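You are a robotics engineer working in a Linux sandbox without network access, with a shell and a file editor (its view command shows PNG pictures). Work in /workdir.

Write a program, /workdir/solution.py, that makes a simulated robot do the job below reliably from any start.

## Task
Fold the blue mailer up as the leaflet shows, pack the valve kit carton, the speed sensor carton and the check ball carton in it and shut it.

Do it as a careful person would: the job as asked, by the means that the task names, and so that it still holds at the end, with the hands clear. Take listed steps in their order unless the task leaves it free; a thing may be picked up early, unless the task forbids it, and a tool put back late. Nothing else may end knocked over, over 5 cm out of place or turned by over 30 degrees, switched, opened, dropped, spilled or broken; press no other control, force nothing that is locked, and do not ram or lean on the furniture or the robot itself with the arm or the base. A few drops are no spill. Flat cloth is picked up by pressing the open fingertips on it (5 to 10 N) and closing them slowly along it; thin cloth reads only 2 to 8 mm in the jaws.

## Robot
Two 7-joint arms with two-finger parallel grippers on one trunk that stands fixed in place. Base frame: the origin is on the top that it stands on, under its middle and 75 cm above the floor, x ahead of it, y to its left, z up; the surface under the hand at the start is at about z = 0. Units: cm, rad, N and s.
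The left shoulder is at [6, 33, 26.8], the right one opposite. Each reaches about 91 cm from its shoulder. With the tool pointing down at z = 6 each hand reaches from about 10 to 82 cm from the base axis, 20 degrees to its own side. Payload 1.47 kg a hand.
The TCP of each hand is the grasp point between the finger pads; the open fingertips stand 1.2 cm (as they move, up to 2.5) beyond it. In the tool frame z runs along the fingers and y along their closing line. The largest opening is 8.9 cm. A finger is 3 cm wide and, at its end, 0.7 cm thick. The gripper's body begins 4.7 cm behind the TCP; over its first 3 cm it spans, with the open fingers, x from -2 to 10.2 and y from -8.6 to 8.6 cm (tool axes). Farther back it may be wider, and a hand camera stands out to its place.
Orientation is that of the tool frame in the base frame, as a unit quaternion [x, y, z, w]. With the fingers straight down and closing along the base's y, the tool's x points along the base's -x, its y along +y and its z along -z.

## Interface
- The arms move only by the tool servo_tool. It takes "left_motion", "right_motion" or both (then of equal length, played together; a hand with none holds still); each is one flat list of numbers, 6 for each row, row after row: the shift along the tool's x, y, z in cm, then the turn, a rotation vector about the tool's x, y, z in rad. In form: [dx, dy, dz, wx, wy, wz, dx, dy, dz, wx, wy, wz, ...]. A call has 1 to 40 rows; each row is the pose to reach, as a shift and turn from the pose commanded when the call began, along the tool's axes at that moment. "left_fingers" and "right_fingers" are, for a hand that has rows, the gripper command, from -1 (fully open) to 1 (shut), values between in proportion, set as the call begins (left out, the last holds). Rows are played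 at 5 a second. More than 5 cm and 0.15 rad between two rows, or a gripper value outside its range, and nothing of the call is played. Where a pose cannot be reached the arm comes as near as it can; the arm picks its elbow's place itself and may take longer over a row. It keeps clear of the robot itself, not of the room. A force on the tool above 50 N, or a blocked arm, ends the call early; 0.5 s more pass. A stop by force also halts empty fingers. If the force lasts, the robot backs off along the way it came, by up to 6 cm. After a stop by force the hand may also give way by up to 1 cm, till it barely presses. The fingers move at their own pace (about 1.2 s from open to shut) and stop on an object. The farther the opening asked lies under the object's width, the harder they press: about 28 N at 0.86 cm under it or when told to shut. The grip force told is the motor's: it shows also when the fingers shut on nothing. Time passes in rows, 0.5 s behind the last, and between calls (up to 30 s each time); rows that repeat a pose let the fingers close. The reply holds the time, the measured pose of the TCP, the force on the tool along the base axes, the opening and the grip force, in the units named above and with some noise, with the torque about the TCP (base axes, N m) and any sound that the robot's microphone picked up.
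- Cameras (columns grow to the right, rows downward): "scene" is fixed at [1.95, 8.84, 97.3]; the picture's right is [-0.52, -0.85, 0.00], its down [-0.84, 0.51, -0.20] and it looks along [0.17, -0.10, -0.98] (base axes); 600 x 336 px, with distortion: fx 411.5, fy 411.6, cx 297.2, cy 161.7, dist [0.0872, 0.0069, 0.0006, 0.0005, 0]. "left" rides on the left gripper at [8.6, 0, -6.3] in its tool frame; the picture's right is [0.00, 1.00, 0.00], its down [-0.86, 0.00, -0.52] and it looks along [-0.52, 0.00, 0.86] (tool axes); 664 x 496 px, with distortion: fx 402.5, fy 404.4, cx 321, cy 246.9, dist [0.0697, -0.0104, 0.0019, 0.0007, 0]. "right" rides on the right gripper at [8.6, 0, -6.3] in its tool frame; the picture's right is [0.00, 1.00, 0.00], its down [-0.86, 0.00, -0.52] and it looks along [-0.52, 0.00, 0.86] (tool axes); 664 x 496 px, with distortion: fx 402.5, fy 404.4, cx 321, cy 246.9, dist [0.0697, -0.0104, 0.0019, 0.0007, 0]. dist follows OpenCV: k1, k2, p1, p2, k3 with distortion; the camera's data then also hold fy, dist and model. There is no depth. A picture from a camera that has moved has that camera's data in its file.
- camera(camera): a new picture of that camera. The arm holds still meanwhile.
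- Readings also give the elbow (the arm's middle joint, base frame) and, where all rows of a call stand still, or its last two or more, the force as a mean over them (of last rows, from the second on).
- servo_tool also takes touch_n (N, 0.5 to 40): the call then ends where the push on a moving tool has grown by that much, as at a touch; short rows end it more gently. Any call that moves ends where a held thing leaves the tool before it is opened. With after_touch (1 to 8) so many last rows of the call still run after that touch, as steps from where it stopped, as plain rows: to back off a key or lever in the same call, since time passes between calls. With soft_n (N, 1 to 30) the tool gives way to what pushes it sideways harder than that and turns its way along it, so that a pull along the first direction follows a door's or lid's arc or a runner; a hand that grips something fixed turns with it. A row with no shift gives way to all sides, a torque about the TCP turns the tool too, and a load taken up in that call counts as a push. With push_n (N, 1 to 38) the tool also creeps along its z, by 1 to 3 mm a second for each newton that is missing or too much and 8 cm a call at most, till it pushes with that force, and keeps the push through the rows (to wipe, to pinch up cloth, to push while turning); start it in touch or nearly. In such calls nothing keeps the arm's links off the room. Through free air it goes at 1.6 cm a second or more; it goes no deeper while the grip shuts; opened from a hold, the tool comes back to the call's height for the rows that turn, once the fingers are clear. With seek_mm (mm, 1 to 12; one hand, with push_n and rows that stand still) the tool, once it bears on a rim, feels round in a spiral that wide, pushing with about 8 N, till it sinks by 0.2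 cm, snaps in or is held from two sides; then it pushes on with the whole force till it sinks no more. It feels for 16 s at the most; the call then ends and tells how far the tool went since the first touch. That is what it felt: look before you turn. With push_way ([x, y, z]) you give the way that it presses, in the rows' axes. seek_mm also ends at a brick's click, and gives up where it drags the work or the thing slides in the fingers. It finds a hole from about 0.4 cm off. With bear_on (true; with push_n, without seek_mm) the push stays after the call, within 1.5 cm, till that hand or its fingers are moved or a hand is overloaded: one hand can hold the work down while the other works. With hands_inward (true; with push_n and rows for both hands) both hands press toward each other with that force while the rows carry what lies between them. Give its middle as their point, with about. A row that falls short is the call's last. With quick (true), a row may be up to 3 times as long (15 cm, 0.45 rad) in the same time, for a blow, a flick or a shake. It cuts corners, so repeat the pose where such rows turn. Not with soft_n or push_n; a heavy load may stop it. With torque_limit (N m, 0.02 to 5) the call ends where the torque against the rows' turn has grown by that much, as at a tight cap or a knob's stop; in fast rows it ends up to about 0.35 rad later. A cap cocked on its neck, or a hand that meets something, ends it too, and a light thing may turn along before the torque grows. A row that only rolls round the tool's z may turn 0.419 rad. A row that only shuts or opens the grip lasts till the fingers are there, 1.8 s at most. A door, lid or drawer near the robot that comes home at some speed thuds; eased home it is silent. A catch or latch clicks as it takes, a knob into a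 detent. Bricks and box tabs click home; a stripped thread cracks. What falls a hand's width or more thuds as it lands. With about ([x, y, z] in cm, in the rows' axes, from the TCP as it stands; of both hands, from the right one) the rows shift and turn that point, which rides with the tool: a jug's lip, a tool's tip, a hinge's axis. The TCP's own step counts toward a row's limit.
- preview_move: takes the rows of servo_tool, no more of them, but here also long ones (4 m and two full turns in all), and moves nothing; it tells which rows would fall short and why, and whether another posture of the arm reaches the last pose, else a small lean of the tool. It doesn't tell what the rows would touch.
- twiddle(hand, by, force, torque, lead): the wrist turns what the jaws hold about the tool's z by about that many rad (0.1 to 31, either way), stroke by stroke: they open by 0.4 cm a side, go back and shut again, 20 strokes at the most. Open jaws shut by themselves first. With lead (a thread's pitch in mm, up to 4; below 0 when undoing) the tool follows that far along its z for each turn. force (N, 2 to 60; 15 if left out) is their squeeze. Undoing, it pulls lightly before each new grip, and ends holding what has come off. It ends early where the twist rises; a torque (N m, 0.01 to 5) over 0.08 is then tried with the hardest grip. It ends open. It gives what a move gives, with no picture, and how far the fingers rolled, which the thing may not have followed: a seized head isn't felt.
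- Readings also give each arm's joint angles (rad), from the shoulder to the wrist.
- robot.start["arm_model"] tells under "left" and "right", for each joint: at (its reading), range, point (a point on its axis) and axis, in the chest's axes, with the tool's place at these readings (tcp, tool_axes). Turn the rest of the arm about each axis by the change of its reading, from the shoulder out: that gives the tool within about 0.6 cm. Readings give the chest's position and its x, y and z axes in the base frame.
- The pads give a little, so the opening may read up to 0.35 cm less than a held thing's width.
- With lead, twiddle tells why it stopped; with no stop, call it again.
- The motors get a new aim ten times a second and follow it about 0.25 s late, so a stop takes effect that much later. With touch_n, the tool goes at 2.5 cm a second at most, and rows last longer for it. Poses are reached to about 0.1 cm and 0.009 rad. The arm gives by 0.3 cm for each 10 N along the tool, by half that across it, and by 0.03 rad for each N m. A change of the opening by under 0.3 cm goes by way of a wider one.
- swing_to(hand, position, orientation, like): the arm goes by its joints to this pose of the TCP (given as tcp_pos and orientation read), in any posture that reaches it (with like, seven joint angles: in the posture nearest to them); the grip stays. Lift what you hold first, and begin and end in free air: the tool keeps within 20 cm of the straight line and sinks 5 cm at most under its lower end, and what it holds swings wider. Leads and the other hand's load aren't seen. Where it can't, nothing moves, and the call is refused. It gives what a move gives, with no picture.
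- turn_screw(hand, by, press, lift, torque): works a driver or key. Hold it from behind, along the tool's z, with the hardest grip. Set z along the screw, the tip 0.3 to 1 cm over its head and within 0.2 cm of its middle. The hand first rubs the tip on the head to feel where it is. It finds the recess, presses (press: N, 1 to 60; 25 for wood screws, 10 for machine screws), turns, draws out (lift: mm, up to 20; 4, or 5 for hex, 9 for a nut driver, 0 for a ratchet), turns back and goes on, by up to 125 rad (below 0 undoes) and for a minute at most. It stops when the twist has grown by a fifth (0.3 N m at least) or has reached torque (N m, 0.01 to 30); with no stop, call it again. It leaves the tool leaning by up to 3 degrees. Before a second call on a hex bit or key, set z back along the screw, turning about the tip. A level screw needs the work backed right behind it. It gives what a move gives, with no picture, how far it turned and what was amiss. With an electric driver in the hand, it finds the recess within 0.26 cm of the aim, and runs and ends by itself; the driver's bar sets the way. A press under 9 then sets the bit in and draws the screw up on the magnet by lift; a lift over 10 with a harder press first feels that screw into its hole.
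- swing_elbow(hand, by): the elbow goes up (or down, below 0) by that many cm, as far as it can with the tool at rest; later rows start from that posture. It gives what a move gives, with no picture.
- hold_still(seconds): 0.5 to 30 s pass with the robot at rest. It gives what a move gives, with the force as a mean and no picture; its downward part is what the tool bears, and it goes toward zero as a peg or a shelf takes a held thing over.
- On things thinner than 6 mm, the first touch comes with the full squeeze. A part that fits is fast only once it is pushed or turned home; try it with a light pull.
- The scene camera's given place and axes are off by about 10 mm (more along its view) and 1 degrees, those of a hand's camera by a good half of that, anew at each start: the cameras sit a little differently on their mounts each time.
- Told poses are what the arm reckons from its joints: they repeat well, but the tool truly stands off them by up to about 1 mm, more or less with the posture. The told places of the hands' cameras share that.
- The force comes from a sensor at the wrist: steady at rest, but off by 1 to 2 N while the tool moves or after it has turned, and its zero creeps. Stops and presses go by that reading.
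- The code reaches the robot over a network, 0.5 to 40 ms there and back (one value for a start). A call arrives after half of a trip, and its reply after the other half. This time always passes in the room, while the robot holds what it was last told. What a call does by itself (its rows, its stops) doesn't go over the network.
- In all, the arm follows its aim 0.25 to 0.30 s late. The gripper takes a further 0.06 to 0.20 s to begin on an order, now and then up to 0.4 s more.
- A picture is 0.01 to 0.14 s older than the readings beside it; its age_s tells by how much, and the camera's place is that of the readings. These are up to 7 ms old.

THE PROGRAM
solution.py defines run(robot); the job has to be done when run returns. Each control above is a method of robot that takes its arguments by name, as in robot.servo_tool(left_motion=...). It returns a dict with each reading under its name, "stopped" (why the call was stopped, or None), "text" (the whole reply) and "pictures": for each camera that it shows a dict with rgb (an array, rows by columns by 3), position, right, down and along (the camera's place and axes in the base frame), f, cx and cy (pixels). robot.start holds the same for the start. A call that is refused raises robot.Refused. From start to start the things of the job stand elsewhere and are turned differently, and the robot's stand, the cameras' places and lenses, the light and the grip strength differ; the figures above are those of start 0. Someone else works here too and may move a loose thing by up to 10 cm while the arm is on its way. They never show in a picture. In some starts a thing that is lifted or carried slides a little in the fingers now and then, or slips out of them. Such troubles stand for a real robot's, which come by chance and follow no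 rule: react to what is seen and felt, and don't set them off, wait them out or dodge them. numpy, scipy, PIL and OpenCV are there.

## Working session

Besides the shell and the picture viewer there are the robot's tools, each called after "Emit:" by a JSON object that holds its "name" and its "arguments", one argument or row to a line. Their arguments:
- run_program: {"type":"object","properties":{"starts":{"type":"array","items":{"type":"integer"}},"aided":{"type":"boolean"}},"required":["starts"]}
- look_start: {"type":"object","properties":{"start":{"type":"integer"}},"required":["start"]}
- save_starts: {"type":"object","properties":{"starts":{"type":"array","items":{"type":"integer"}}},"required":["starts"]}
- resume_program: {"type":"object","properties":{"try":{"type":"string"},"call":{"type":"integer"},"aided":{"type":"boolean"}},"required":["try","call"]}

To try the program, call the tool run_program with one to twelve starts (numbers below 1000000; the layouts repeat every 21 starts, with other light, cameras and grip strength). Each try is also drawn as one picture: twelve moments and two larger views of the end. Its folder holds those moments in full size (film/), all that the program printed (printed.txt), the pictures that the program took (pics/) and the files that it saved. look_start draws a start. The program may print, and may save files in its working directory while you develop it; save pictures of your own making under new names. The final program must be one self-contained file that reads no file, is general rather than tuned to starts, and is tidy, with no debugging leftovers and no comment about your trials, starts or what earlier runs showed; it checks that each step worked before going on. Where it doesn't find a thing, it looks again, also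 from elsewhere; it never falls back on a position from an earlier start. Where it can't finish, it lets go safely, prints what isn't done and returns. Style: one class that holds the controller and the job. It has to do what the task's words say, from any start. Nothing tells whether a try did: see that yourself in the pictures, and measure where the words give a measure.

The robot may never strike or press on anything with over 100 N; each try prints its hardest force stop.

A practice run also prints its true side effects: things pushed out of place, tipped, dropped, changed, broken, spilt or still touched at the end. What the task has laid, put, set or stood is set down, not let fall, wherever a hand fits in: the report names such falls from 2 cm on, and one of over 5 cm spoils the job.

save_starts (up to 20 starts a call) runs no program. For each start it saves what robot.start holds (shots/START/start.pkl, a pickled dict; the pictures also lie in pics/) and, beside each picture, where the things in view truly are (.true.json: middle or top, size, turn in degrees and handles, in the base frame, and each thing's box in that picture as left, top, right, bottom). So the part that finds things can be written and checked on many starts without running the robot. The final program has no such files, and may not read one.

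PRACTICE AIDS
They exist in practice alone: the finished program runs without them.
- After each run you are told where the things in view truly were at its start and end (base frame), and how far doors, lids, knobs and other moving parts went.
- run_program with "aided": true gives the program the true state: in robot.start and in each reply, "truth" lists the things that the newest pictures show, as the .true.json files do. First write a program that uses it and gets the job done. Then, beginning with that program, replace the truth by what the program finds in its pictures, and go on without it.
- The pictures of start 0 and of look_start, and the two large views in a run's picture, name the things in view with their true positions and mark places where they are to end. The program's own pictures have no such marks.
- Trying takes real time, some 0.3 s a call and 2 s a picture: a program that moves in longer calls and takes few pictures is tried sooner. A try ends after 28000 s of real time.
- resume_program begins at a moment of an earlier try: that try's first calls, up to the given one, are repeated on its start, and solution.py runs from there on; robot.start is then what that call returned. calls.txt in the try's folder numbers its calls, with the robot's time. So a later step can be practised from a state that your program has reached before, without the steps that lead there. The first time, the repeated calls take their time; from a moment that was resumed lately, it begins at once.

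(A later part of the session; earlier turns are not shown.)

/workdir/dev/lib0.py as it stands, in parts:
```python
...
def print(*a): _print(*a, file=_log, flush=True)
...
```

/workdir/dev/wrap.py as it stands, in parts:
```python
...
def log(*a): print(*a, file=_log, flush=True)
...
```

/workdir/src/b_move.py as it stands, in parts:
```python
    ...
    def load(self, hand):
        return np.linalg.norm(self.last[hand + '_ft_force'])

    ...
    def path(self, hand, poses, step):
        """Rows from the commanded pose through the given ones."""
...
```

View /workdir/tmp/m.png

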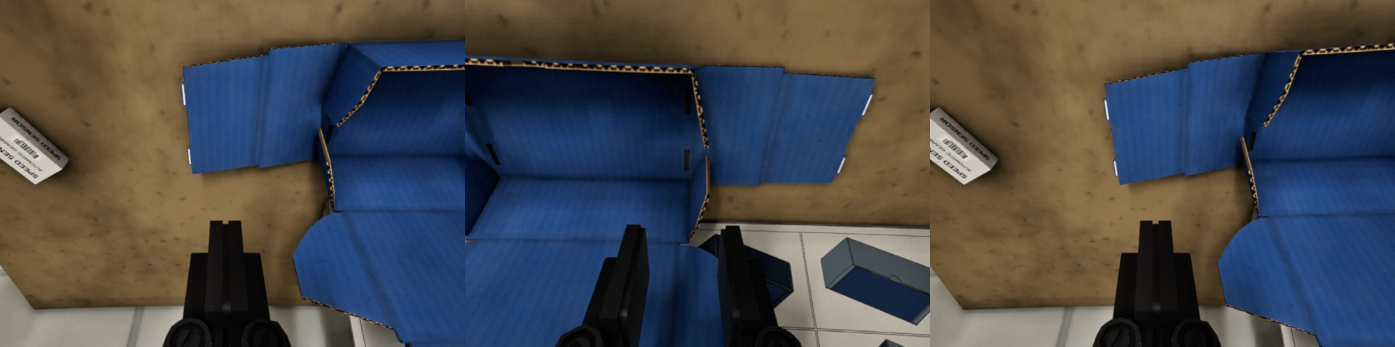

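```bash
cd /workdir && grep -n "locate\|=====" runs/071_start55/log.txt | cut -c1-200 | head -40; dev/c 071 55 9 200 | head
```

```text
1:===== 0 find the things call 0 t 0.0 15:13:18
12:===== 1 lay the blank out call 10 t 18.3 15:13:40
49:* 47 locate OK [299   0] [ 9.1  17.16  8.25] err [0.12 0.18] 
74:===== 2 lift the flap call 66 t 125.4 15:15:38
77:* 69 locate OK [142   0] [8.08 4.6  0.62] err [0.17 0.02] flap -1/0
96:* 88 locate OK [131   0] [6.77 4.5  0.87] err [ 0.16 -0.02] flap 50/49
109:===== 3 break the creases call 100 t 191.2 15:17:03
112:* 103 locate OK [203   0] [16.23  3.79  0.69] err [0.06 0.04] flap 89/89
120:* 111 locate OK [117   4] [24.11  0.05  0.72] err [ 0.01 -0.07] back 40/40?, lid 1/5?, flap 40/45?
128:* 119 locate OK [132   0] [23.   -0.26  1.36] err [ 0.06 -0.1 ] front 23, back 42/40?, lid 1/4?, flap 40/45?
130:* 121 locate OK [118   2] [24.53  0.88  0.29] err [ 0.  -0.1] front 21, back 41/40?, lid 1/4?, flap 40/45?
137:===== 4 fold the front wall call 127 t 249.6 15:18:51
139:* 129 locate OK [146   1] [24.58  1.28  0.32] err [0.08 0.12] front 21, back 52?, lid 2?, flap 5?
148:* 138 locate OK [120   5] [25.67  1.3  -2.36] err [0.03 0.11] front 84/83, back 51?, lid 4?, flap 5?, Lfe -11/-10, Rfe -27/-10?
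149:===== 5 fold the back wall call 138 t 274.7 15:19:33
156:* 145 locate OK [141  24] [25.65  1.24 -2.25] err [0.08 0.05] front 75, back 87?, lid 11/16?, flap 5/5?, Lfe -10/-10, Lbe -13/-10, Rfe -27/-10?, Rbe -40/-10
159:===== 6 fold the left ears call 147 t 302.4 15:20:22
162:* 150 locate OK [142  10] [25.65  1.19 -2.39] err [0.06 0.1 ] front 74, back 85?, lid 14/16?, flap 5/5?, Lfe -11/-10?, Lbe -13?, Rfe -11/-10, Rbe -11/-10
168:* 156 locate OK [112   9] [25.03 -5.04  0.31] err [0.15 0.06] front 90/90, back 82/81?, lid 14/15?, flap 5?, Lfe -10/-10, Lbe -11, Rfe -11/-10?, Rbe -11/-10?
173:* 161 locate OK [99 17] [24.93 -5.02  0.01] err [0.03 0.05] front 90/90, back 77/71?, lid 14?, flap 5?, Lfe -11/-10, Lbe 79/74, Lwing 0/11?, Rfe -11/-10?, Rbe -11/-10
178:* 166 locate OK [99 15] [24.93 -5.04 -0.06] err [0.02 0.06] front 91/90, back 74/71?, lid 13?, flap 5?, Lfe 83/78, Lbe 79/74, Lwing 0/11, Rfe -11/-10?, Rbe -11/-10
179:===== 7 fold the right ears call 166 t 339.4 15:21:22
184:* 171 locate OK [112   6] [24.95 -5.05  0.02] err [ 0.05 -0.05] front 84, back 73?, lid 13/13?, flap 5/1?, Lfe 81/78, Lbe 74/74, Lwing 0/11, Rfe -11/-10?, Rbe -11
190:* 177 locate OK [104  12] [24.95  5.09  0.61] err [ 0.08 -0.01] front 91/91, back 72/71?, lid 12/13?, flap 5?, Lfe 81/78?, Lbe 74/74?, Lwing 0/11?, Rfe -10/-10, Rbe -10
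195:* 182 locate OK [98 12] [24.87  5.1   0.86] err [-0.01  0.03] front 91/91, back 75/75?, lid 12?, flap 5?, Lfe 81/78?, Lbe 74/74?, Lwing 0/11?, Rfe -10/-10, Rbe 74/73
200:* 187 locate OK [105   9] [24.87  5.1   0.8 ] err [-0.01  0.  ] front 91/91, back 76/75?, lid 11?, flap 5?, Lfe 81/78?, Lbe 74/74?, Lwing 0/11?, Rfe 80/78, Rbe 74/73
201:===== 8 fold the right side wall call 187 t 378.0 15:22:28
210:* 196 locate OK [98  3] [29.4   4.89  0.09] err [-0.   -0.01] front 91/90, back 74/74?, lid 10/13?, flap 5?, Lfe 81/77?, Lbe 74/73?, Lwing 0/11?, Rfe 80/78, Rbe 73, Router 15
218:* 204 locate OK [80 10] [29.34  5.06  0.05] err [0.04 0.16] front 81/76, back 75?, lid 10/13?, flap 5/1?, Lfe 81/77?, Lbe 76/73, Lwing 0/11?, Rfe 80?, Rbe 73?, Router 15?
221:* 207 locate OK [86  1] [29.73  4.32  2.4 ] err [-0.07 -0.08] front 76/75?, back 74/73?, lid 9/13?, flap 5?, Lfe 81/83?, Lbe 76/84?, Lwing 0/11?, Rfe 80, Rbe 73?, Router 16
238:===== 9 fold the left side wall call 223 t 462.3 15:24:43
===== 9 fold the left side wall call 223 t 462.3 15:24:43
 224 fold_second_side r [-0.03 -8.94 9] F [0 0 0] g 4.0 
 225 fold_second_side r [0.69 -8 4.92] F [-7 -10 40] g 4.0 ERR 2.2/5 
 226 grip r [0.9 -8.37 4.89] F [0 -4 5] g 0.99 STOP2 the force on the tool passed its limit at 50 N (the readings are from after the
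!!!!! Trouble('STOP2 the force on the tool passed its limit at 50 N (the readings are from after the stop)') 
 227 grip l [0.51 9.56 1.27] F [0 0 0] g 2.99 
 228 lift l [0.41 9.55 25.49] F [0 0 0] g 2.99 
 229 grip r [0.98 -8.13 5.14] F [-1 0 3] g 2.99 
 230 lift r [0.94 -8.29 25.18] F [0 0 0] g 2.99 ERR 0.4/0 
end 476.3 15:25:04
```

```bash
cd /workdir && grep -n "^ *19[0-3]" runs/071_start55/calls.txt | cut -c1-400; grep -n "^  19[0-3]" runs/071_start55/log.txt | cut -c1-400;  dev/c 071 55 5 200; dev/c 071 55 4 200
```

```text
190:190 386.2 s servo_tool
191:191 393.1 s servo_tool
192:192 395.1 s servo_tool
193:193 397.4 s servo_tool
204:  190 slide:313<raise_side:1112 l [-1.26  6.15  2.55] F [-2.  0.  5.] g 0.29   
205:  191 pivot:321<raise_side:1113 l [-5.11  5.57  3.52] F [-6.  0. 29.] g 0.29 ERR 1.2/2 J[ 0.14 -0.38  0.86  2.87  0.58  0.59  2.04]  
206:  192 grip:236<fold_first_side:1178 l [-5.08  5.59  3.49] F [ 0. -0.  0.] g 2.49 ERR 1.2/2 J[ 0.14 -0.39  0.87  2.87  0.58  0.59  2.05]  
207:  193 grip:236<pinch:308 l [-5.06  5.58  3.55] F [ 0. -0.  1.] g 0.29   
===== 5 fold the back wall call 138 t 274.7 15:19:33
 139 trace l [20.42 -4.82 16.41] F [0 0 0] g 0.0 
 140 fold_back_wall l [1.94 -5.44 4.53] F [3 0 0] g 0.0 ERR 0.5/1 
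 141 fold_back_wall l [1.12 -5.22 3.28] F [1 2 8] g 0.0 STOP25 TOUCH
 142 fold_back_wall l [1.54 -5.14 4.57] F [1 0 1] g 0.0 ERR 0.4/1 
 143 fold_back_wall l [1.91 14.2 25.76] F [0 0 0] g 0.0 
 144 look l [-1.12 16.86 19.01] F [0 0 0] g 0.0 
* 145 locate OK [141 24] [25.65 1.24 -2.25] err [0.08 0.05] front 75, back 87?, lid 11/16?, flap 5/5?, Lfe -10/-10, Lbe -13/-10, Rfe -27/-10?, Rbe -40/-10
 146 lift r [-0.2 -20.8 1.26] F [0 0 0] g 7.77 STOP3 LEFT
 147 lift r [-0.02 -20.64 11.02] F [0 0 0] g 7.95 
===== 4 fold the front wall call 127 t 249.6 15:18:51
 128 trace l [-2.22 14.7 19.14] F [0 0 0] g 0.0 
* 129 locate OK [146 1] [24.58 1.28 0.32] err [0.08 0.12] front 21, back 52?, lid 2?, flap 5?
 130 fold_front_wall l [-11.87 -5.2 16.33] F [1 0 0] g 0.0 ERR 0.4/1 
 131 trace l [-14.15 -5.16 0.71] F [0 0 0] g 0.0 
 132 trace l [-3.11 -4.92 4.23] F [-3 0 1] g 0.0 
 133 trace l [-1.76 -5.02 3.04] F [-3 2 6] g 0.0 STOP22 TOUCH
 134 fold_front_wall l [-2.27 -4.9 4.4] F [-1 0 1] g 0.0 
 135 trace l [-8.95 -5.07 12.14] F [0 0 0] g 0.0 
 136 fold_front_wall l [-6.99 4.14 19.03] F [0 0 0] g 0.0 
 137 look l [-2.07 15.19 18.78] F [0 0 0] g 0.0 
* 138 locate OK [120 5] [25.67 1.3 -2.36] err [0.03 0.11] front 84/83, back 51?, lid 4?, flap 5?, Lfe -11/-10, Rfe -27/-10?
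```

```bash
cd /workdir && python3 -c "
import cv2,numpy as np
a=cv2.imread('runs/071_start55/film/11_476s.png'); print(a.shape)
b=cv2.imread('runs/071_start55/film.png'); print(b.shape)
h=b.shape[0]
cv2.imwrite('tmp/m.png', b[int(h*.55):])
"; tail -30 runs/071_start55/printed.txt | cut -c1-300; ls runs/071_start55/pics | tail -5
```

```text
(400, 640, 3)
(1000, 1280, 3)
Stopped: stopped in row 2 (right hand): the force on the tool passed its limit at 50 N (the readings are from after the stop); the commanded pose is now the measured one. Not done: fold the left side wall, pack the valve kit carton, pack the speed sensor carton, pack the check ball carton, fold the 
236_right.png
245_left.json
245_left.png
248_right.json
248_right.png
```

View /workdir/tmp/m.png

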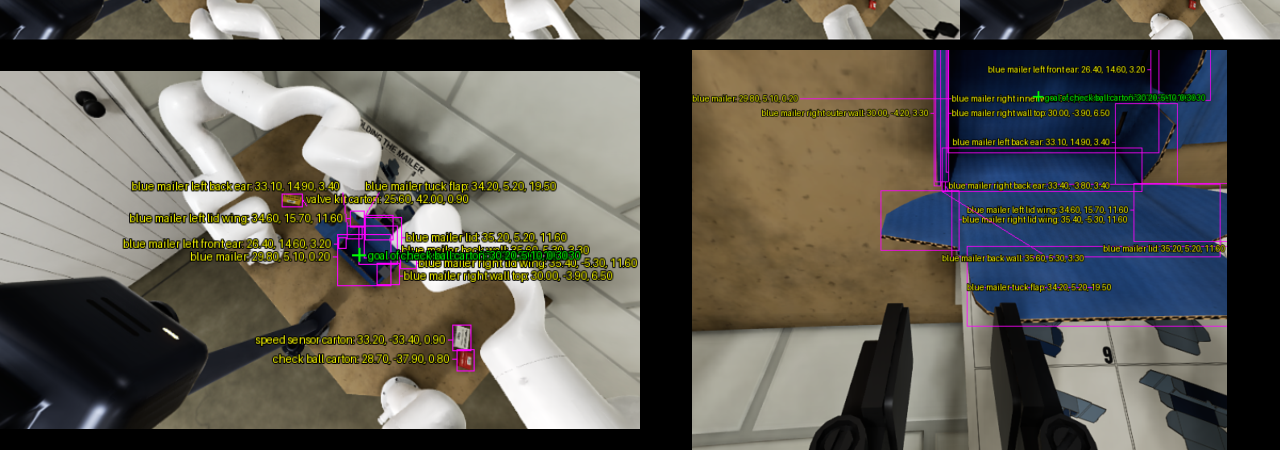

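```bash
cd /workdir && for s in 53 54 55 56 57 58 59 60 61 62 43 46; do echo "-- $s"; (dev/c 071 $s 4 200;  dev/c 071 $s 5 200) | grep -E "STOP.*TOUCH|locate|fold_back_wall l \[[12]\.[0-9]* -5\.[0-9]* 4" | grep -v "front 2[0-9]," | cut -c1-150; done
```

```text
-- 53
 134 trace l [-1.99 -4.91 3.15] F [-4 2 6] g 0.0 STOP20 TOUCH
* 139 locate OK [111 18] [25.47 1.21 -1.53] err [0.09 0.08] front 82/82, back 56/56?, lid 2?, flap 5?, Lfe -9/-9, Rfe -27/-9?
 141 fold_back_wall l [1.79 -5.22 4.83] F [2 0 1] g 0.0 ERR 0.7/2 
 142 fold_back_wall l [1 -5.16 3.18] F [2 2 7] g 0.0 STOP25 TOUCH
 143 fold_back_wall l [1.47 -5.12 4.52] F [1 0 0] g 0.0 
* 146 locate OK [132 23] [25.46 1.21 -1.38] err [0.13 0.12] front 82, back 83?, lid 2/1?, flap 5/4?, Lfe -9/-9, Lbe -10/-11, Rfe -27/-9?, Rbe -13/-11?
-- 54
 93 trace l [-2.02 -4.99 3.11] F [-4 3 7] g 0.0 STOP20 TOUCH
* 98 locate OK [112 11] [25.24 1.26 -1.11] err [0.03 0.16] front 83/82, back 56?, lid 1?, flap 5?, Lfe -11/-10, Rfe -27/-10?
 100 fold_back_wall l [1.85 -5.13 4.44] F [1 1 3] g 0.0 
 101 fold_back_wall l [1.14 -5.26 3.01] F [1 2 7] g 0.0 STOP28 TOUCH
 102 fold_back_wall l [1.61 -5.16 4.31] F [1 1 1] g 0.0 
* 105 locate OK [130 22] [25.23 1.21 -1.02] err [0.04 0.11] front 80, back 85/85?, lid 2/1?, flap 5/5?, Lfe -11/-10, Lbe -14/-14, Rfe -27/-10?, Rbe -1
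-- 55
 133 trace l [-1.76 -5.02 3.04] F [-3 2 6] g 0.0 STOP22 TOUCH
* 138 locate OK [120 5] [25.67 1.3 -2.36] err [0.03 0.11] front 84/83, back 51?, lid 4?, flap 5?, Lfe -11/-10, Rfe -27/-10?
 140 fold_back_wall l [1.94 -5.44 4.53] F [3 0 0] g 0.0 ERR 0.5/1 
 141 fold_back_wall l [1.12 -5.22 3.28] F [1 2 8] g 0.0 STOP25 TOUCH
 142 fold_back_wall l [1.54 -5.14 4.57] F [1 0 1] g 0.0 ERR 0.4/1 
* 145 locate OK [141 24] [25.65 1.24 -2.25] err [0.08 0.05] front 75, back 87?, lid 11/16?, flap 5/5?, Lfe -10/-10, Lbe -13/-10, Rfe -27/-10?, Rbe -40
-- 56
 105 trace l [-1.83 -5.02 3.15] F [-4 3 6] g 0.0 STOP22 TOUCH
* 110 locate OK [115 23] [25.55 1.15 -1.59] err [0.1 0.03] front 83/82, back 55/55?, lid 1?, flap 5?, Lfe -11/-10, Rfe -27/-10?
 113 fold_back_wall l [1.02 -5.14 3.21] F [3 1 6] g 0.0 STOP25 TOUCH
* 117 locate OK [131 24] [25.47 1.2 -1.4] err [0.1 0.09] front 82, back 83/83?, lid 1/1?, flap 5/4?, Lfe -10/-10, Lbe -11/-11, Rfe -27/-10?, Rbe -13/-
-- 57
 106 trace l [-1.89 -5.01 3.26] F [-4 2 7] g 0.0 STOP21 TOUCH
* 111 locate OK [106 3] [25.18 1.21 -1.01] err [0.05 0.11] front 83/82, back 56?, lid 0?, flap 5?, Lfe -11/-10, Rfe -27/-10?
 113 fold_back_wall l [2.03 -5.08 4.32] F [2 -1 2] g 0.0 
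 114 fold_back_wall l [1.25 -5.16 3.11] F [1 2 8] g 0.0 STOP26 TOUCH
 115 fold_back_wall l [1.66 -5.12 4.41] F [1 0 0] g 0.0 ERR 0.4/1 
* 118 locate OK [123 7] [25.19 1.2 -0.9] err [0.04 0.1] front 82, back 84?, lid 1/1?, flap 5/4?, Lfe -10/-10, Lbe -12/-11, Rfe -27/-10?, Rbe -13/-11?
-- 58
 94 trace l [-1.78 -5.1 3.04] F [-4 2 8] g 0.0 STOP24 TOUCH
* 99 locate OK [123 22] [25.37 1.17 -1.22] err [0.07 0.04] front 84/84, back 57?, lid 1?, flap 5?, Lfe -14/-13, Rfe -27/-13?
 101 fold_back_wall l [1.86 -5.31 4.58] F [2 0 1] g 0.0 ERR 0.5/1 
 102 fold_back_wall l [1.01 -5.18 3.2] F [3 2 7] g 0.0 STOP25 TOUCH
 103 fold_back_wall l [1.34 -5.04 4.6] F [1 1 1] g 0.0 ERR 0.4/1 
* 106 locate OK [146 22] [25.19 1.08 -0.94] err [-0.07 -0.02] front 83, back 83?, lid 1/1?, flap 5/4?, Lfe -14/-13, Lbe -11/-11, Rfe -27/-13, Rbe -13/
-- 59
 105 trace l [-1.9 -5.01 2.87] F [-5 3 9] g 0.0 STOP25 TOUCH
* 110 locate OK [142 9] [25.07 1.06 -0.47] err [0.08 -0.07] front 85/85, back 57?, lid 1?, flap 5?, Lfe -18/-17, Rfe -18/-17
 112 fold_back_wall l [1.87 -5.08 4.53] F [1 0 1] g 0.0 
 113 fold_back_wall l [1.22 -5.13 3.15] F [2 3 8] g 0.0 STOP26 TOUCH
 114 fold_back_wall l [1.67 -5.03 4.45] F [1 1 0] g 0.0 ERR 0.4/1 
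* 117 locate OK [151 11] [24.9 1.14 -0.37] err [-0.06 0.04] front 85, back 83?, lid 1/1?, flap 5/4?, Lfe -17/-17, Lbe -10/-10, Rfe -18/-17, Rbe -13/-1
-- 60
 106 trace l [-2.01 -5.06 3.17] F [-5 2 6] g 0.0 STOP21 TOUCH
* 111 locate OK [128 27] [25.09 1.06 -0.52] err [0.05 0.03] front 83/82, back 56?, lid 2?, flap 5?, Lfe -10/-10, Rfe -19/-10?
 113 fold_back_wall l [1.88 -5.06 4.61] F [2 0 0] g 0.0 ERR 0.4/1 
 114 fold_back_wall l [1.08 -5.13 3.28] F [4 1 5] g 0.0 STOP24 TOUCH
* 118 locate OK [147 22] [24.98 1.1 -0.18] err [0.05 0.11] front 83, back 83?, lid 2/1?, flap 5/4?, Lfe -10/-10, Lbe -11/-10, Rfe -19/-10, Rbe -13/-10
-- 61
 106 trace l [-2.02 -5.03 3.11] F [-5 3 7] g 0.0 STOP20 TOUCH
* 111 locate OK [120 7] [25.26 1.27 -1.31] err [0.05 0.17] front 83/82, back 56/56?, lid 1?, flap 5?, Lfe -10/-10, Rfe -27/-10?
 113 fold_back_wall l [1.85 -5.03 4.58] F [2 0 0] g 0.0 ERR 0.4/1 
 114 fold_back_wall l [1.06 -5.09 3.2] F [3 1 6] g 0.0 STOP26 TOUCH
* 118 locate OK [137 9] [25.19 1.25 -0.98] err [0.01 0.15] front 82, back 83/83?, lid 1?, flap 5/4?, Lfe -10/-10, Lbe -12/-12, Rfe -27/-10?, Rbe -13/-
-- 62
 123 trace l [-1.87 -4.94 3.12] F [-5 3 6] g 0.0 STOP22 TOUCH
* 128 locate OK [120 8] [25.03 1.24 -0.82] err [-0.04 0.12] front 83/83, back 56?, lid 0?, flap 5?, Lfe -11/-11, Rfe -27/-11?
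 130 fold_back_wall l [2.05 -5.3 4.38] F [3 0 0] g 0.0 
 131 fold_back_wall l [1.04 -5.29 3.16] F [2 2 7] g 0.0 STOP25 TOUCH
 132 fold_back_wall l [1.44 -5.18 4.46] F [0 1 0] g 0.0 ERR 0.4/1 
* 135 locate OK [137 8] [25.04 1.22 -0.46] err [0.07 0.12] front 83, back 83?, lid 1/1?, flap 5/4, Lfe -11/-11, Lbe -11/-11, Rfe -27/-11?, Rbe -13/-11
-- 43
 108 trace l [-1.84 -5.1 2.85] F [-3 2 7] g 0.0 STOP26 TOUCH
* 113 locate OK [109 17] [25.07 1.13 -1.05] err [-0.06 -0.07] front 85/85, back 56?, lid 3?, flap 5?, Lfe -16/-16, Rfe -27/-16?
 115 fold_back_wall l [1.93 -5.17 4.55] F [3 0 1] g 0.0 ERR 0.4/1 
 116 fold_back_wall l [1.16 -5.2 3.16] F [1 2 8] g 0.0 STOP26 TOUCH
 117 fold_back_wall l [1.6 -5.13 4.52] F [1 0 1] g 0.0 
* 120 locate OK [144 17] [25.1 1.14 -0.88] err [-0.04 -0.06] front 82, back 84?, lid 2/1?, flap 5/4?, Lfe -15/-16, Lbe -13/-13, Rfe -27/-16?, Rbe -13/
-- 46
 118 trace l [-1.95 -5.05 3.1] F [-4 3 6] g 0.0 STOP22 TOUCH
* 123 locate OK [124 8] [25.25 1.16 -0.86] err [-0.02 0.06] front 83/82, back 57?, lid 1?, flap 5?, Lfe -10/-10, Rfe -27/-10?
 125 fold_back_wall l [1.96 -5.27 4.51] F [2 0 0] g 0.0 ERR 0.4/1 
 126 fold_back_wall l [1.04 -5.31 3.25] F [3 1 6] g 0.0 STOP24 TOUCH
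 127 fold_back_wall l [1.39 -5.03 4.54] F [1 0 1] g 0.0 ERR 0.5/1 
* 130 locate OK [138 7] [25.19 1.13 -0.79] err [-0.04 0.03] front 83, back 83?, lid 1/1?, flap 5/4?, Lfe -10/-10, Lbe -11/-11, Rfe -27/-10?, Rbe -13/-
```

```bash
cd /workdir && dev/c 071 57 9 170 | tail -12; dev/c 071 57 10 190; dev/c 071 57 11 190 | head -24; python3 - <<'E'
import json,glob
for f in sorted(glob.glob('/workdir/runs/071_start57/t[0-9]*.json')):
    d=json.load(open(f)); T={x['name']:x for x in d['truth'] or []}
    n=int(f[-8:-5])
    if n>200: print(n, {k.replace(' carton',''):(v['centre'],v.get('yaw')) for k,v in T.items() if k=='blue mailer' or k.endswith('carton') and 'goal' not in k})
E
```

```text
 221 tuck_side l [0.01 9.11 7.98] F [0 0 0] g 3.04 
 222 grip l [0 9.11 8.01] F [0 0 0] g 0.0 
 223 trace l [0 9.09 7.32] F [0 0 0] g 0.0 
 224 lift l [0.01 8.85 6.87] F [-1 0 2] g 0.0 STOP7 TOUCH heard: click, click
 225 lift l [-0.06 8.95 8.33] F [0 0 0] g 0.0 
 226 fold_second_side l [1.06 23.98 18.06] F [0 0 0] g 0.0 
 227 slide r [-3.11 -4.31 2.96] F [0 0 -1] g 0.96 
 228 grip r [0.46 -9.13 2.98] F [0 0 0] g 2.96 
 229 let_go r [0.53 -9.09 12] F [0 0 0] g 2.96 
 230 look r [-1.97 -1.91 13.98] F [0 0 0] g 2.96 
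* 231 locate OK [116 4] [25.03 -0.11 0.12] err [0.1 -0.01] front 85/86, back 86/85?, lid -1/0?, flap 5/4?, Lfe 90?, Lbe 90?, Louter 90, Lstrip 82/81, Linner 98?, Rfe 90/8
 232 fold_second_side r [1.5 -21.97 16.95] F [1 0 0] g 2.96 
===== 10 pack the valve kit carton call 232 t 500.5 15:25:32
 233 travel r [4.83 -29.42 23.25] F [3 -2 0] g 2.96 
 234 travel r [4.94 -29.82 23.6] F [3 -1 -1] g 2.96 
 235 travel l [-4.11 42.91 12.76] F [0 0 0] g 6.15 
 236 travel l [-6.03 43.8 12.21] F [0 0 0] g 6.15 
* 237 cartons
 238 pick l [-6.86 47.73 16.27] F [0 0 0] g 6.15 
* 239 cartons valve [18.77 43.8] 101 m0.04 e0.2 z0.9
 240 pick l [-6.09 44.15 4.47] F [0 0 0] g 6.15 
 241 pick l [-6.13 44.08 1.23] F [0 0 0] g 6.15 
 242 grip l [-6.11 43.93 0.89] F [0 0 0] g 3.6 
 243 transport l [9.63 35.08 1.87] F [0 0 -1] g 3.6 
 244 lift l [9.63 35.14 0.94] F [0 0 0] g 3.6 STOP6 TOUCH 
 245 grip l [9.62 35.17 1.02] F [0 0 0] g 4.44 
 246 lift l [9.61 35.13 3.49] F [0 0 0] g 4.44 
 247 lift l [9.52 35.2 12.51] F [0 0 0] g 4.44 
* 248 cartons
 249 travel l [9.5 35.08 11.77] F [0 0 0] g 6.23 
* 250 cartons
 251 pick l [7.49 38.56 15.74] F [0 0 0] g 6.23 
* 252 cartons valve [34.66 34.93] 119 m0.03 e0.1 z0.9
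 253 pick l [9.59 35.04 3.93] F [0 0 0] g 6.23 
 254 pick l [9.66 35.02 0.83] F [0 0 0] g 6.23 
 255 grip l [9.67 34.98 0.44] F [0 0 0] g 3.6 
 256 transport l [3.28 23.59 2.98] F [0 0 -1] g 3.6 
 257 transport l [0.31 2.43 2.97] F [0 0 0] g 3.6 
 258 lift l [0.37 2.51 0.72] F [0 0 0] g 3.6 STOP10 TOUCH
 259 grip l [0.36 2.51 0.8] F [0 0 0] g 4.44 
 260 lift l [0.37 2.56 3.35] F [0 0 0] g 4.44 
 261 trace l [0.38 -1.23 3.42] F [0 0 0] g 0.0 
 262 grip l [0.38 -1.21 3.43] F [0 0 0] g 0.0 
 263 trace l [0.42 -1.21 0.94] F [0 0 0] g 0.0 
 264 trace l [0.35 2.4 0.92] F [0 0 0] g 0.0 
 265 nudge l [0.37 1.83 1.26] F [0 0 0] g 0.0 
 266 trace l [-2.01 1.21 13.07] F [0 0 0] g 0.0 
* 267 cartons
 268 pack l [1.46 21.98 17.08] F [0 0 0] g 0.0 
===== 11 pack the speed sensor carton call 268 t 574.8 15:26:59
 269 travel l [4.94 29.58 23.36] F [1 0 0] g 0.0 
 270 travel l [5.08 30.02 23.67] F [1 1 0] g 0.0 
 271 travel r [8.05 -33.39 11.84] F [1 -1 -1] g 6.44 
* 272 cartons speed [33.26 -33.42] 29 m0.01 e0.1 z0.9
 273 pick r [8.07 -33.29 4.09] F [1 -1 -1] g 6.44 
 274 pick r [8.09 -33.27 1.05] F [0 1 1] g 6.44 STOP7 TOUCH
 275 grip r [8.09 -33.28 1.06] F [0 0 0] g 6.44 
 276 lift r [8.06 -33.29 11.05] F [0 0 0] g 6.44 
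 277 travel r [8.22 -33.32 11.8] F [2 -1 0] g 6.44 
* 278 cartons check [27.16 -37.86] 30 m0.04 e0.2 z0.8 speed [35.65 -38.87] 31 m0.02 e0.1 z0.9
 279 travel r [10.53 -38.8 11.76] F [0 0 0] g 6.44 
* 280 cartons speed [35.69 -38.79] 30 m0.01 e0.0 z0.9
 281 pick r [10.56 -38.75 3.96] F [0 0 0] g 6.44 
 282 pick r [10.52 -38.71 0.83] F [0 0 1] g 6.44 
 283 grip r [10.57 -38.68 0.42] F [0 0 1] g 3.8 
 284 transport r [4.68 -25.11 2.92] F [1 0 0] g 3.8 
 285 transport r [0.45 -8.6 7.88] F [0 2 1] g 3.16 STOP23 LEFT
 286 grip r [0.42 -8.68 7.95] F [-1 1 1] g 4.55 
 287 lift r [0.37 -8.74 10.45] F [0 1 1] g 4.55 
 288 lift r [0.4 -8.75 19.5] F [-1 1 1] g 4.55 
 289 find_carton r [0.45 -8.69 25.7] F [0 1 1] g 4.55 
* 290 cartons speed [25.55 -14.74] 180 m0.02 e0.2 z0.9
 291 travel r [0.42 -14.71 11.82] F [-1 2 1] g 6.35 
209 {'blue mailer': ([28.6, -4.9, 0.2], -90.0), 'valve kit': ([18.7, 43.6, 0.9], 101.0), 'speed sensor': ([33.2, -33.5, 0.9], -150.0), 'check ball': ([27.0, -38.0, 0.8], -150.0)}
231 {'blue mailer': ([24.9, -0.1, 0.2], -90.0), 'valve kit': ([18.7, 43.6, 0.9], 101.0), 'speed sensor': ([33.2, -33.5, 0.9], -150.0), 'check ball': ([27.0, -38.0, 0.8], -150.0)}
237 {'blue mailer': ([24.9, -0.1, 0.2], -90.0), 'valve kit': ([18.7, 43.6, 0.9], 101.0), 'speed sensor': ([33.2, -33.5, 0.9], -150.0), 'check ball': ([27.0, -38.0, 0.8], -150.0)}
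239 {'blue mailer': ([24.9, -0.1, 0.2], -90.0), 'valve kit': ([18.7, 43.6, 0.9], 101.0), 'speed sensor': ([33.2, -33.5, 0.9], -150.0), 'check ball': ([27.0, -38.0, 0.8], -150.0)}
248 {'blue mailer': ([24.9, -0.1, 0.2], -90.0), 'valve kit': ([34.6, 34.9, 0.9], 120.0), 'speed sensor': ([33.2, -33.5, 0.9], -150.0), 'check ball': ([27.0, -38.0, 0.8], -150.0)}
250 {'blue mailer': ([24.9, -0.1, 0.2], -90.0), 'valve kit': ([34.6, 34.9, 0.9], 120.0), 'speed sensor': ([33.2, -33.5, 0.9], -150.0), 'check ball': ([27.0, -38.0, 0.8], -150.0)}
252 {'blue mailer': ([24.9, -0.1, 0.2], -90.0), 'valve kit': ([34.6, 34.9, 0.9], 120.0), 'speed sensor': ([33.2, -33.5, 0.9], -150.0), 'check ball': ([27.0, -38.0, 0.8], -150.0)}
267 {'blue mailer': ([24.9, -0.1, 0.2], -90.0), 'valve kit': ([25.3, 5.4, 1.2], -180.0), 'speed sensor': ([33.2, -33.5, 0.9], -150.0), 'check ball': ([27.0, -38.0, 0.8], -150.0)}
272 {'blue mailer': ([24.9, -0.1, 0.2], -90.0), 'valve kit': ([25.3, 5.4, 1.2], -180.0), 'speed sensor': ([33.2, -33.5, 0.9], -150.0), 'check ball': ([27.0, -38.0, 0.8], -150.0)}
278 {'blue mailer': ([24.9, -0.1, 0.2], -90.0), 'valve kit': ([25.3, 5.4, 1.2], -180.0), 'speed sensor': ([35.7, -38.8, 0.9], -150.0), 'check ball': ([27.0, -38.0, 0.8], -150.0)}
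280 {'blue mailer': ([24.9, -0.1, 0.2], -90.0), 'valve kit': ([25.3, 5.4, 1.2], -180.0), 'speed sensor': ([35.7, -38.8, 0.9], -150.0), 'check ball': ([27.0, -38.0, 0.8], -150.0)}
290 {'blue mailer': ([24.9, -0.1, 0.2], -90.0), 'valve kit': ([25.3, 5.4, 1.2], -180.0), 'speed sensor': ([25.4, -14.7, 0.9], 180.0), 'check ball': ([27.0, -38.0, 0.8], -150.0)}
292 {'blue mailer': ([24.9, -0.1, 0.2], -90.0), 'valve kit': ([25.3, 5.4, 1.2], -180.0), 'speed sensor': ([25.4, -14.7, 0.9], 180.0), 'check ball': ([27.0, -38.0, 0.8], -150.0)}
298 {'blue mailer': ([25.0, 0.0, 0.2], -90.0), 'valve kit': ([25.4, 5.6, 1.2], -180.0), 'speed sensor': ([25.4, -14.7, 0.9], 180.0), 'check ball': ([27.0, -38.0, 0.8], -150.0)}
304 {'blue mailer': ([15.9, 2.0, 0.2], -132.0), 'valve kit': ([20.0, 5.9, 1.2], 138.0), 'speed sensor': ([25.4, -14.7, 0.9], 180.0), 'check ball': ([27.0, -38.0, 0.8], -150.0)}
318 {'blue mailer': ([15.1, 10.3, 0.2], -157.0), 'valve kit': ([20.4, 12.2, 1.2], 113.0), 'speed sensor': ([25.5, -5.5, 0.9], 180.0), 'check ball': ([27.0, -38.0, 0.8], -150.0)}
321 {'blue mailer': ([15.1, 10.3, 0.2], -157.0), 'valve kit': ([20.4, 12.2, 1.2], 113.0), 'speed sensor': ([25.5, -5.5, 0.9], 180.0), 'check ball': ([27.0, -38.0, 0.8], -150.0)}
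330 {'blue mailer': ([14.7, 10.8, 0.2], -158.0), 'valve kit': ([20.0, 12.6, 1.2], 112.0), 'speed sensor': ([25.5, -5.5, 0.9], 180.0), 'check ball': ([25.4, 0.0, 0.8], 0.0)}
335 {'blue mailer': ([14.7, 10.8, 0.2], -158.0), 'valve kit': ([20.0, 12.6, 1.2], 112.0), 'speed sensor': ([25.5, -5.5, 0.9], 180.0), 'check ball': ([25.4, 0.0, 0.8], 0.0)}
337 {'blue mailer': ([14.7, 10.8, 0.2], -158.0), 'valve kit': ([20.0, 12.6, 1.2], 112.0), 'speed sensor': ([25.5, -5.5, 0.9], 180.0), 'check ball': ([25.4, 0.0, 0.8], 0.0)}
339 {'blue mailer': ([14.7, 10.8, 0.2], -158.0), 'valve kit': ([20.0, 12.6, 1.2], 112.0), 'speed sensor': ([25.5, -5.5, 0.9], 180.0), 'check ball': ([25.4, 0.0, 0.8], 0.0)}
```

```bash
cd /workdir && dev/g 071 57 291 322 190; grep -l "LEFT\|left the tool" runs/071_*/log.txt; grep -h "left the tool" runs/071_*/log.txt | cut -c1-150
```

```text
 291 travel:266 r [ 0.42 -14.71 11.82] F [-1 2 1] g 6.35 J[ 1 -0.7 -0.2 2.9 -0.3 0.8 -2.1] 
* 292 cartons speed [ 25.5 -14.67] 180 m0.01 e0.1 z0.9
 293 pick:745 r [ 0.31 -14.62 3.96] F [-1 1 1] g 6.35 
 294 pick:746 r [ 0.27 -14.64 2.06] F [ 0 0 -0] g 6.35 STOP6 TOUCH
 295 grip:236 r [ 0.28 -14.63 2.08] F [ 0 -0 -0] g 6.35 
 296 lift:244 r [ 0.34 -14.66 12.08] F [ 0 1 -0] g 6.35 
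 297 travel:266 r [ 0.6 -14.56 11.85] F [ 3 -3 -1] g 6.35 J[ 0.4 -0.5 0.3 2.7 0.3 1 0.5] 
* 298 cartons speed [ 25.44 -14.73] 180 m0.02 e0.1 z0.9
 299 pick:745 r [ 0.46 -14.68 3.96] F [ 3 -3 -1] g 6.35 
 300 pick:746 r [ 0.55 -14.67 1.94] F [-0 -1 -0] g 6.35 STOP7 TOUCH
 301 grip:236 r [ 0.54 -14.67 1.95] F [-0 -0 0] g 6.35 
 302 lift:244 r [ 0.54 -14.63 11.94] F [ 0 -0 -0] g 6.35 
 303 travel:266 r [ 0.32 -14.5 11.82] F [-3 2 0] g 6.35 J[ 1 -0.7 -0.2 2.9 -0.3 0.8 -2.1] 
* 304 cartons speed [ 25.49 -14.67] 180 m0.02 e0.1 z0.9
 305 pick:745 r [ 0.32 -14.59 3.96] F [-3 2 1] g 6.35 
 306 pick:746 r [ 0.39 -14.52 0.87] F [-0 0 0] g 6.35 
 307 grip:236 r [ 0.44 -14.54 0.47] F [ 0 -0 0] g 3.8 
 308 transport:757 r [ 0.41 -2.43 3.02] F [ 0 -0 -1] g 3.8 
 309 lift:244 r [ 0.46 -2.42 0.44] F [-0 0 0] g 3.8 STOP11 TOUCH was asked; the commanded pose now lies on the row's line, as far along a
 310 grip:236 r [ 0.45 -2.42 0.53] F [ 0 0 -0] g 4.64 
 311 lift:244 r [ 0.41 -2.53 2.98] F [-0 -0 -1] g 4.64 
 312 trace:297 r [0.37 1.35 3.45] F [ 0 0 -0] g 0.0 
 313 grip:236 r [0.37 1.29 3.37] F [-0 0 -0] g 0.0 
 314 trace:297 r [0.39 1.17 0.88] F [ 0 0 -0] g 0.0 
 315 trace:297 r [ 0.4 -2.21 0.9 ] F [-1 -0 1] g 0.0 
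 316 nudge:801 r [ 0.33 -1.72 1.26] F [-1 0 0] g 0.0 
 317 trace:297 r [-2.04 -1.31 13.01] F [-0 -0 0] g 0.0 
* 318 cartons speed [25.57 -5.49] 179 m0.01 e0.1 z0.9
 319 pack:830 r [ 1.38 -22.02 16.96] F [-1 -0 0] g 0.0 
===== 12 pack the check ball carton call 319 t 683.4 15:28:41
 320 travel:266 r [ 1.99 -37.72 11.84] F [ 2 -3 -0] g 5.97 J[-0 -0.7 -0.1 2.9 -0.2 1.1 -0.5] 
* 321 cartons check [ 27.11 -37.97] 30 m0.04 e0.1 z0.8
 322 pick:745 r [ 1.83 -37.84 3.98] F [ 2 -2 -0] g 5.97 
runs/071_start43/log.txt
runs/071_start46/log.txt
runs/071_start53/log.txt
runs/071_start54/log.txt
runs/071_start55/log.txt
runs/071_start56/log.txt
runs/071_start57/log.txt
runs/071_start58/log.txt
runs/071_start59/log.txt
runs/071_start60/log.txt
runs/071_start61/log.txt
runs/071_start62/log.txt
  74 take_flap:953 r [15.61 -3.    1.8 ] F [ 0.  1. -0.] g 7.92   stopped in row 3 (right hand): the held thing left the tool; the commanded pose is n
  121 lift:244<fold_back_wall:1046 r [ -0.14 -20.43   1.63] F [-0.  0.  0.] g 7.92   stopped in row 3 (right hand): the held thing left the tool; the 
  208 tuck_side:1155<fold_first_side:1197 r [ 0.15 -7.24  4.42] F [-1. -0.  4.] g 4.52   stopped in row 4 (right hand): the held thing left the tool; 
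  84 take_flap:953 r [15.64 -2.92  2.12] F [-0.  0.  0.] g 7.92   stopped in row 3 (right hand): the held thing left the tool; the commanded pose is n
  131 lift:244<fold_back_wall:1046 r [ -0.19 -20.48   1.66] F [0. 0. 0.] g 7.85   stopped in row 3 (right hand): the held thing left the tool; the com
  228 tuck_side:1155<fold_second_side:1210 l [0.   7.17 3.98] F [-0.  1. -1.] g 4.4   stopped in row 4 (left hand): the held thing left the tool; the 
  370 shut_lid:1311 l [-2.39 -0.03  8.83] F [ 0. -1.  1.] g 5.67   stopped in row 3 (left hand): the held thing left the tool; the commanded pose is n
  374 shut_lid:1312 r [ -0.07 -10.66   7.72] F [-0. -0.  0.] g 5.95   stopped in row 3 (right hand): the held thing left the tool; the commanded pose 
  83 take_flap:953 r [15.69 -2.89  1.98] F [-0.  0. -0.] g 7.92   stopped in row 3 (right hand): the held thing left the tool; the commanded pose is n
  100 take_flap:953 r [15.64 -3.01  2.07] F [1. 0. 0.] g 7.92   stopped in row 3 (right hand): the held thing left the tool; the commanded pose is now
  147 lift:244<fold_back_wall:1046 r [ -0.28 -20.59   1.7 ] F [-0.  0.  0.] g 7.95   stopped in row 3 (right hand): the held thing left the tool; the 
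  267 transport:757<pack:818 l [ 5.97 26.93  3.  ] F [-0.  0. -0.] g 2.99   stopped in row 23 (left hand): the held thing left the tool; the commanded
  391 shut_lid:1308 l [-2.38  0.03  7.92] F [-0.  1. -1.] g 5.71   stopped in row 5 (left hand): the held thing left the tool; the commanded pose is n
  397 shut_lid:1311 l [-2.42 -0.15  9.33] F [0. 0. 0.] g 5.68   stopped in row 3 (left hand): the held thing left the tool; the commanded pose is now 
  401 shut_lid:1312 r [ -0.03 -10.65   7.8 ] F [ 0. -0. -0.] g 5.92   stopped in row 3 (right hand): the held thing left the tool; the commanded pose 
  59 take_flap:953 r [15.6  -2.69  2.07] F [0. 1. 1.] g 7.96   stopped in row 3 (right hand): the held thing left the tool; the commanded pose is now 
  106 lift:244<fold_back_wall:1046 r [ -0.2  -20.58   1.18] F [0. 0. 0.] g 7.92   stopped in row 3 (right hand): the held thing left the tool; the com
  256 transport:757<pack:818 r [  8.86 -33.63   2.92] F [-1. -1.  0.] g 3.2   stopped in row 7 (right hand): the held thing left the tool; the command
  366 shut_lid:1311 l [-2.43 -0.2   9.02] F [-0. -0. -0.] g 5.27   stopped in row 3 (left hand): the held thing left the tool; the commanded pose is n
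  370 shut_lid:1312 r [ -0.   -10.78   7.76] F [-0.  0. -0.] g 5.99   stopped in row 3 (right hand): the held thing left the tool; the commanded pose 
  17 transport:757<park:775 r [ 16.25 -53.5    1.59] F [ 0.  0. -1.] g 3.16   stopped in row 20 (right hand): the held thing left the tool; the comman
  82 take_flap:953 r [15.64 -2.98  2.47] F [0. 1. 0.] g 7.95   stopped in row 3 (right hand): the held thing left the tool; the commanded pose is now 
  99 take_flap:953 r [15.53 -2.96  2.39] F [-0.  0. -0.] g 8.29   stopped in row 3 (right hand): the held thing left the tool; the commanded pose is n
  146 lift:244<fold_back_wall:1046 r [ -0.2  -20.8    1.26] F [-0.  0. -0.] g 7.77   stopped in row 3 (right hand): the held thing left the tool; the 
  71 take_flap:953 r [15.56 -2.94  2.29] F [0. 0. 1.] g 7.92   stopped in row 3 (right hand): the held thing left the tool; the commanded pose is now 
  118 lift:244<fold_back_wall:1046 r [ -0.25 -20.51   1.72] F [0. 0. 0.] g 8.72   stopped in row 3 (right hand): the held thing left the tool; the com
  215 tuck_side:1155<fold_second_side:1210 l [0.13 7.19 4.24] F [-1.  0.  1.] g 4.64   stopped in row 3 (left hand): the held thing left the tool; the
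  216 tuck_side:1155<fold_second_side:1210 l [0.08 7.26 3.55] F [-1.  0. -2.] g 4.32   stopped in row 3 (left hand): the held thing left the tool; the
  371 shut_lid:1311 l [-2.17  0.1   8.9 ] F [-0.  0.  0.] g 6.8   stopped in row 3 (left hand): the held thing left the tool; the commanded pose is no
  375 shut_lid:1312 r [  0.02 -10.49   7.51] F [-0. -0.  0.] g 5.45   stopped in row 3 (right hand): the held thing left the tool; the commanded pose 
  72 take_flap:953 r [15.51 -3.05  1.87] F [-0. -1. -1.] g 8.0   stopped in row 3 (right hand): the held thing left the tool; the commanded pose is no
  119 lift:244<fold_back_wall:1046 r [ -0.21 -20.58   1.54] F [-1. -0. -0.] g 8.0   stopped in row 3 (right hand): the held thing left the tool; the c
  216 tuck_side:1155<fold_second_side:1210 l [-0.03  7.2   2.9 ] F [ 0. -1. -1.] g 4.35   stopped in row 6 (left hand): the held thing left the tool; 
  285 transport:757<pack:818 r [ 0.45 -8.6   7.88] F [-0.  2.  1.] g 3.16   stopped in row 23 (right hand): the held thing left the tool; the commande
  60 take_flap:953 r [15.61 -2.9   2.25] F [1. 1. 1.] g 7.92   stopped in row 3 (right hand): the held thing left the tool; the commanded pose is now 
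  107 lift:244<fold_back_wall:1046 r [ -0.15 -20.53   1.12] F [-0. -0.  0.] g 7.96   stopped in row 3 (right hand): the held thing left the tool; the 
  204 tuck_side:1155<fold_second_side:1210 l [-0.05  7.34  2.92] F [-0.  1. -1.] g 4.37   stopped in row 6 (left hand): the held thing left the tool; 
  71 take_flap:953 r [15.54 -3.09  1.92] F [ 0. -0. -0.] g 7.92   stopped in row 3 (right hand): the held thing left the tool; the commanded pose is n
  118 lift:244<fold_back_wall:1046 r [ -0.02 -20.47   1.54] F [-0.  0.  1.] g 7.96   stopped in row 3 (right hand): the held thing left the tool; the 
  72 take_flap:953 r [15.51 -2.91  1.98] F [-0. -0.  0.] g 8.0   stopped in row 3 (right hand): the held thing left the tool; the commanded pose is no
  119 lift:244<fold_back_wall:1046 r [ -0.02 -20.4    1.76] F [1. 0. 0.] g 8.31   stopped in row 3 (right hand): the held thing left the tool; the com
  214 tuck_side:1151<fold_second_side:1210 l [-0.07  7.16  4.64] F [-1.  1.  1.] g 4.53   stopped in row 1 (left hand): the held thing left the tool; 
  359 shut_lid:1311 l [-2.28 -0.04  9.71] F [0. 0. 0.] g 6.85   stopped in row 3 (left hand): the held thing left the tool; the commanded pose is now 
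  363 shut_lid:1312 r [ -0.17 -10.64   7.63] F [-0. -0. -0.] g 5.95   stopped in row 3 (right hand): the held thing left the tool; the commanded pose 
  72 take_flap:953 r [15.53 -2.98  2.14] F [0. 1. 1.] g 7.96   stopped in row 3 (right hand): the held thing left the tool; the commanded pose is now 
  119 lift:244<fold_back_wall:1046 r [ -0.13 -20.6    1.34] F [-0.  0.  0.] g 7.8   stopped in row 3 (right hand): the held thing left the tool; the c
  216 tuck_side:1155<fold_second_side:1210 l [0.   7.17 3.83] F [ 3.  1. -0.] g 4.6   stopped in row 4 (left hand): the held thing left the tool; the 
  358 shut_lid:1311 l [-2.4  -0.08  8.96] F [-0. -0.  0.] g 5.63   stopped in row 3 (left hand): the held thing left the tool; the commanded pose is n
  362 shut_lid:1312 r [  0.07 -10.66   7.87] F [-0.  0.  0.] g 6.33   stopped in row 3 (right hand): the held thing left the tool; the commanded pose 
  391 shut_lid:1312 r [  0.03 -10.55   7.89] F [0. 0. 0.] g 5.91   stopped in row 3 (right hand): the held thing left the tool; the commanded pose is 
  416 shut_lid:1312 r [ -0.06 -10.67   7.87] F [ 0. -0. -0.] g 5.91   stopped in row 3 (right hand): the held thing left the tool; the commanded pose 
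  72 take_flap:953 r [15.67 -3.55  2.25] F [ 0. -1. -0.] g 8.81   stopped in row 4 (right hand): the held thing left the tool; the commanded pose is n
  89 take_flap:953 r [15.53 -3.27  2.07] F [ 0. -1. -0.] g 7.79   stopped in row 4 (right hand): the held thing left the tool; the commanded pose is n
  136 lift:244<fold_back_wall:1046 r [ -0.21 -20.46   1.82] F [1. 1. 0.] g 7.89   stopped in row 3 (right hand): the held thing left the tool; the com
  233 tuck_side:1155<fold_second_side:1210 l [0.08 7.21 3.84] F [ 1.  1. -2.] g 4.39   stopped in row 4 (left hand): the held thing left the tool; the
  406 shut_lid:1311 l [-2.19 -0.19  9.  ] F [-0. -1.  1.] g 5.64   stopped in row 3 (left hand): the held thing left the tool; the commanded pose is n
  410 shut_lid:1312 r [ -0.03 -10.55   7.84] F [ 0. -1.  0.] g 5.95   stopped in row 3 (right hand): the held thing left the tool; the commanded pose 
  439 shut_lid:1312 r [ -0.06 -10.69   7.81] F [ 0. -0. -1.] g 5.95   stopped in row 3 (right hand): the held thing left the tool; the commanded pose 
```

```bash
cd /workdir && python3 - <<'E'
import json,glob,numpy as np,re,os
for run in sorted(glob.glob('runs/06[6-9]_*')+glob.glob('runs/07*')):
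    prev={}; out=[]
    if not os.path.exists(run+'/log.txt'): continue
    L=open(run+'/log.txt').read().split('\n')
    for f in sorted(glob.glob(run+'/t[0-9]*.json')):
        d=json.load(open(f)); T={x['name']:x for x in d['truth'] or []}; n=int(f[-8:-5])
        for k,v in T.items():
            if k=='blue mailer':
                s=d['state']; e=np.hypot(v['centre'][0]-s['x'],v['centre'][1]-s['y'])
                if e>2.2 and s['x']: out.append('%d mailer off %.1f'%(n,e))
            elif k.endswith('carton') and 'goal' not in k:
                if k in prev and np.linalg.norm(np.array(v['centre'][:2])-prev[k][1][:2])>1:
                    seg=[l for l in L if re.match(r'\s+(\d+) ',l) and prev[k][0]<int(l.split()[0])<n]
                    if not any('transport' in l for l in seg): out.append('%d-%d %s %s->%s'%(prev[k][0],n,k[:5],prev[k][1][:2],v['centre'][:2]))
                prev[k]=(n,np.array(v['centre']))
    sl=[l.split()[0]+':'+l[l.index('['):l.index(']')+1] for l in L if 'transport' in l and 'left the tool' in l]
    print(run[5:],out[:4],sl)
E
```

```text
066_start0 [] []
067_start21 [] []
067_start23 [] []
067_start24 [] []
067_start31 [] []
067_start33 [] []
067_start36 [] []
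068_start21 [] []
069_start21 [] []
070_start43 ['15-22 check [ 17.1 -22.8]->[22.2, -20.4]'] []
070_start44 [] ['42:[ 24.78 -47.93   3.37]']
070_start45 [] []
070_start46 ['24-31 speed [ 13.  -15.2]->[4.1, -17.0]'] []
070_start47 [] []
070_start48 [] []
070_start49 [] []
070_start50 ['226-233 valve [34.5 33.7]->[26.7, 38.2]', '374-378 valve [24.1  5.1]->[25.3, 4.8]', '407-409 valve [25.1  5.2]->[26.5, 5.3]', '407-409 speed [25.2 -5.8]->[26.6, -5.9]'] []
070_start51 ['312-316 valve [26.4  4.4]->[25.2, 5.3]', '312-316 check [25.9 -0.9]->[25.2, 0.0]'] ['17:[29.56 43.65  2.84]']
070_start52 [] []
071_start43 [] []
071_start46 ['13-20 check [ 28.3 -10.8]->[33.2, -18.9]'] []
071_start53 [] ['267:[ 5.97 26.93  3.  ]']
071_start54 [] ['256:[  8.86 -33.63   2.92]']
071_start55 [] ['17:[ 16.25 -53.5    1.59]']
071_start56 [] []
071_start57 ['272-278 speed [ 33.2 -33.5]->[35.7, -38.8]', '304 mailer off 9.4', '298-304 valve [25.4  5.6]->[20.0, 5.9]', '318 mailer off 14.4'] ['285:[ 0.45 -8.6   7.88]']
071_start58 [] []
071_start59 [] []
071_start60 [] []
071_start61 [] []
071_start62 ['254-261 valve [24.2 47.5]->[25.9, 40.3]'] []
```

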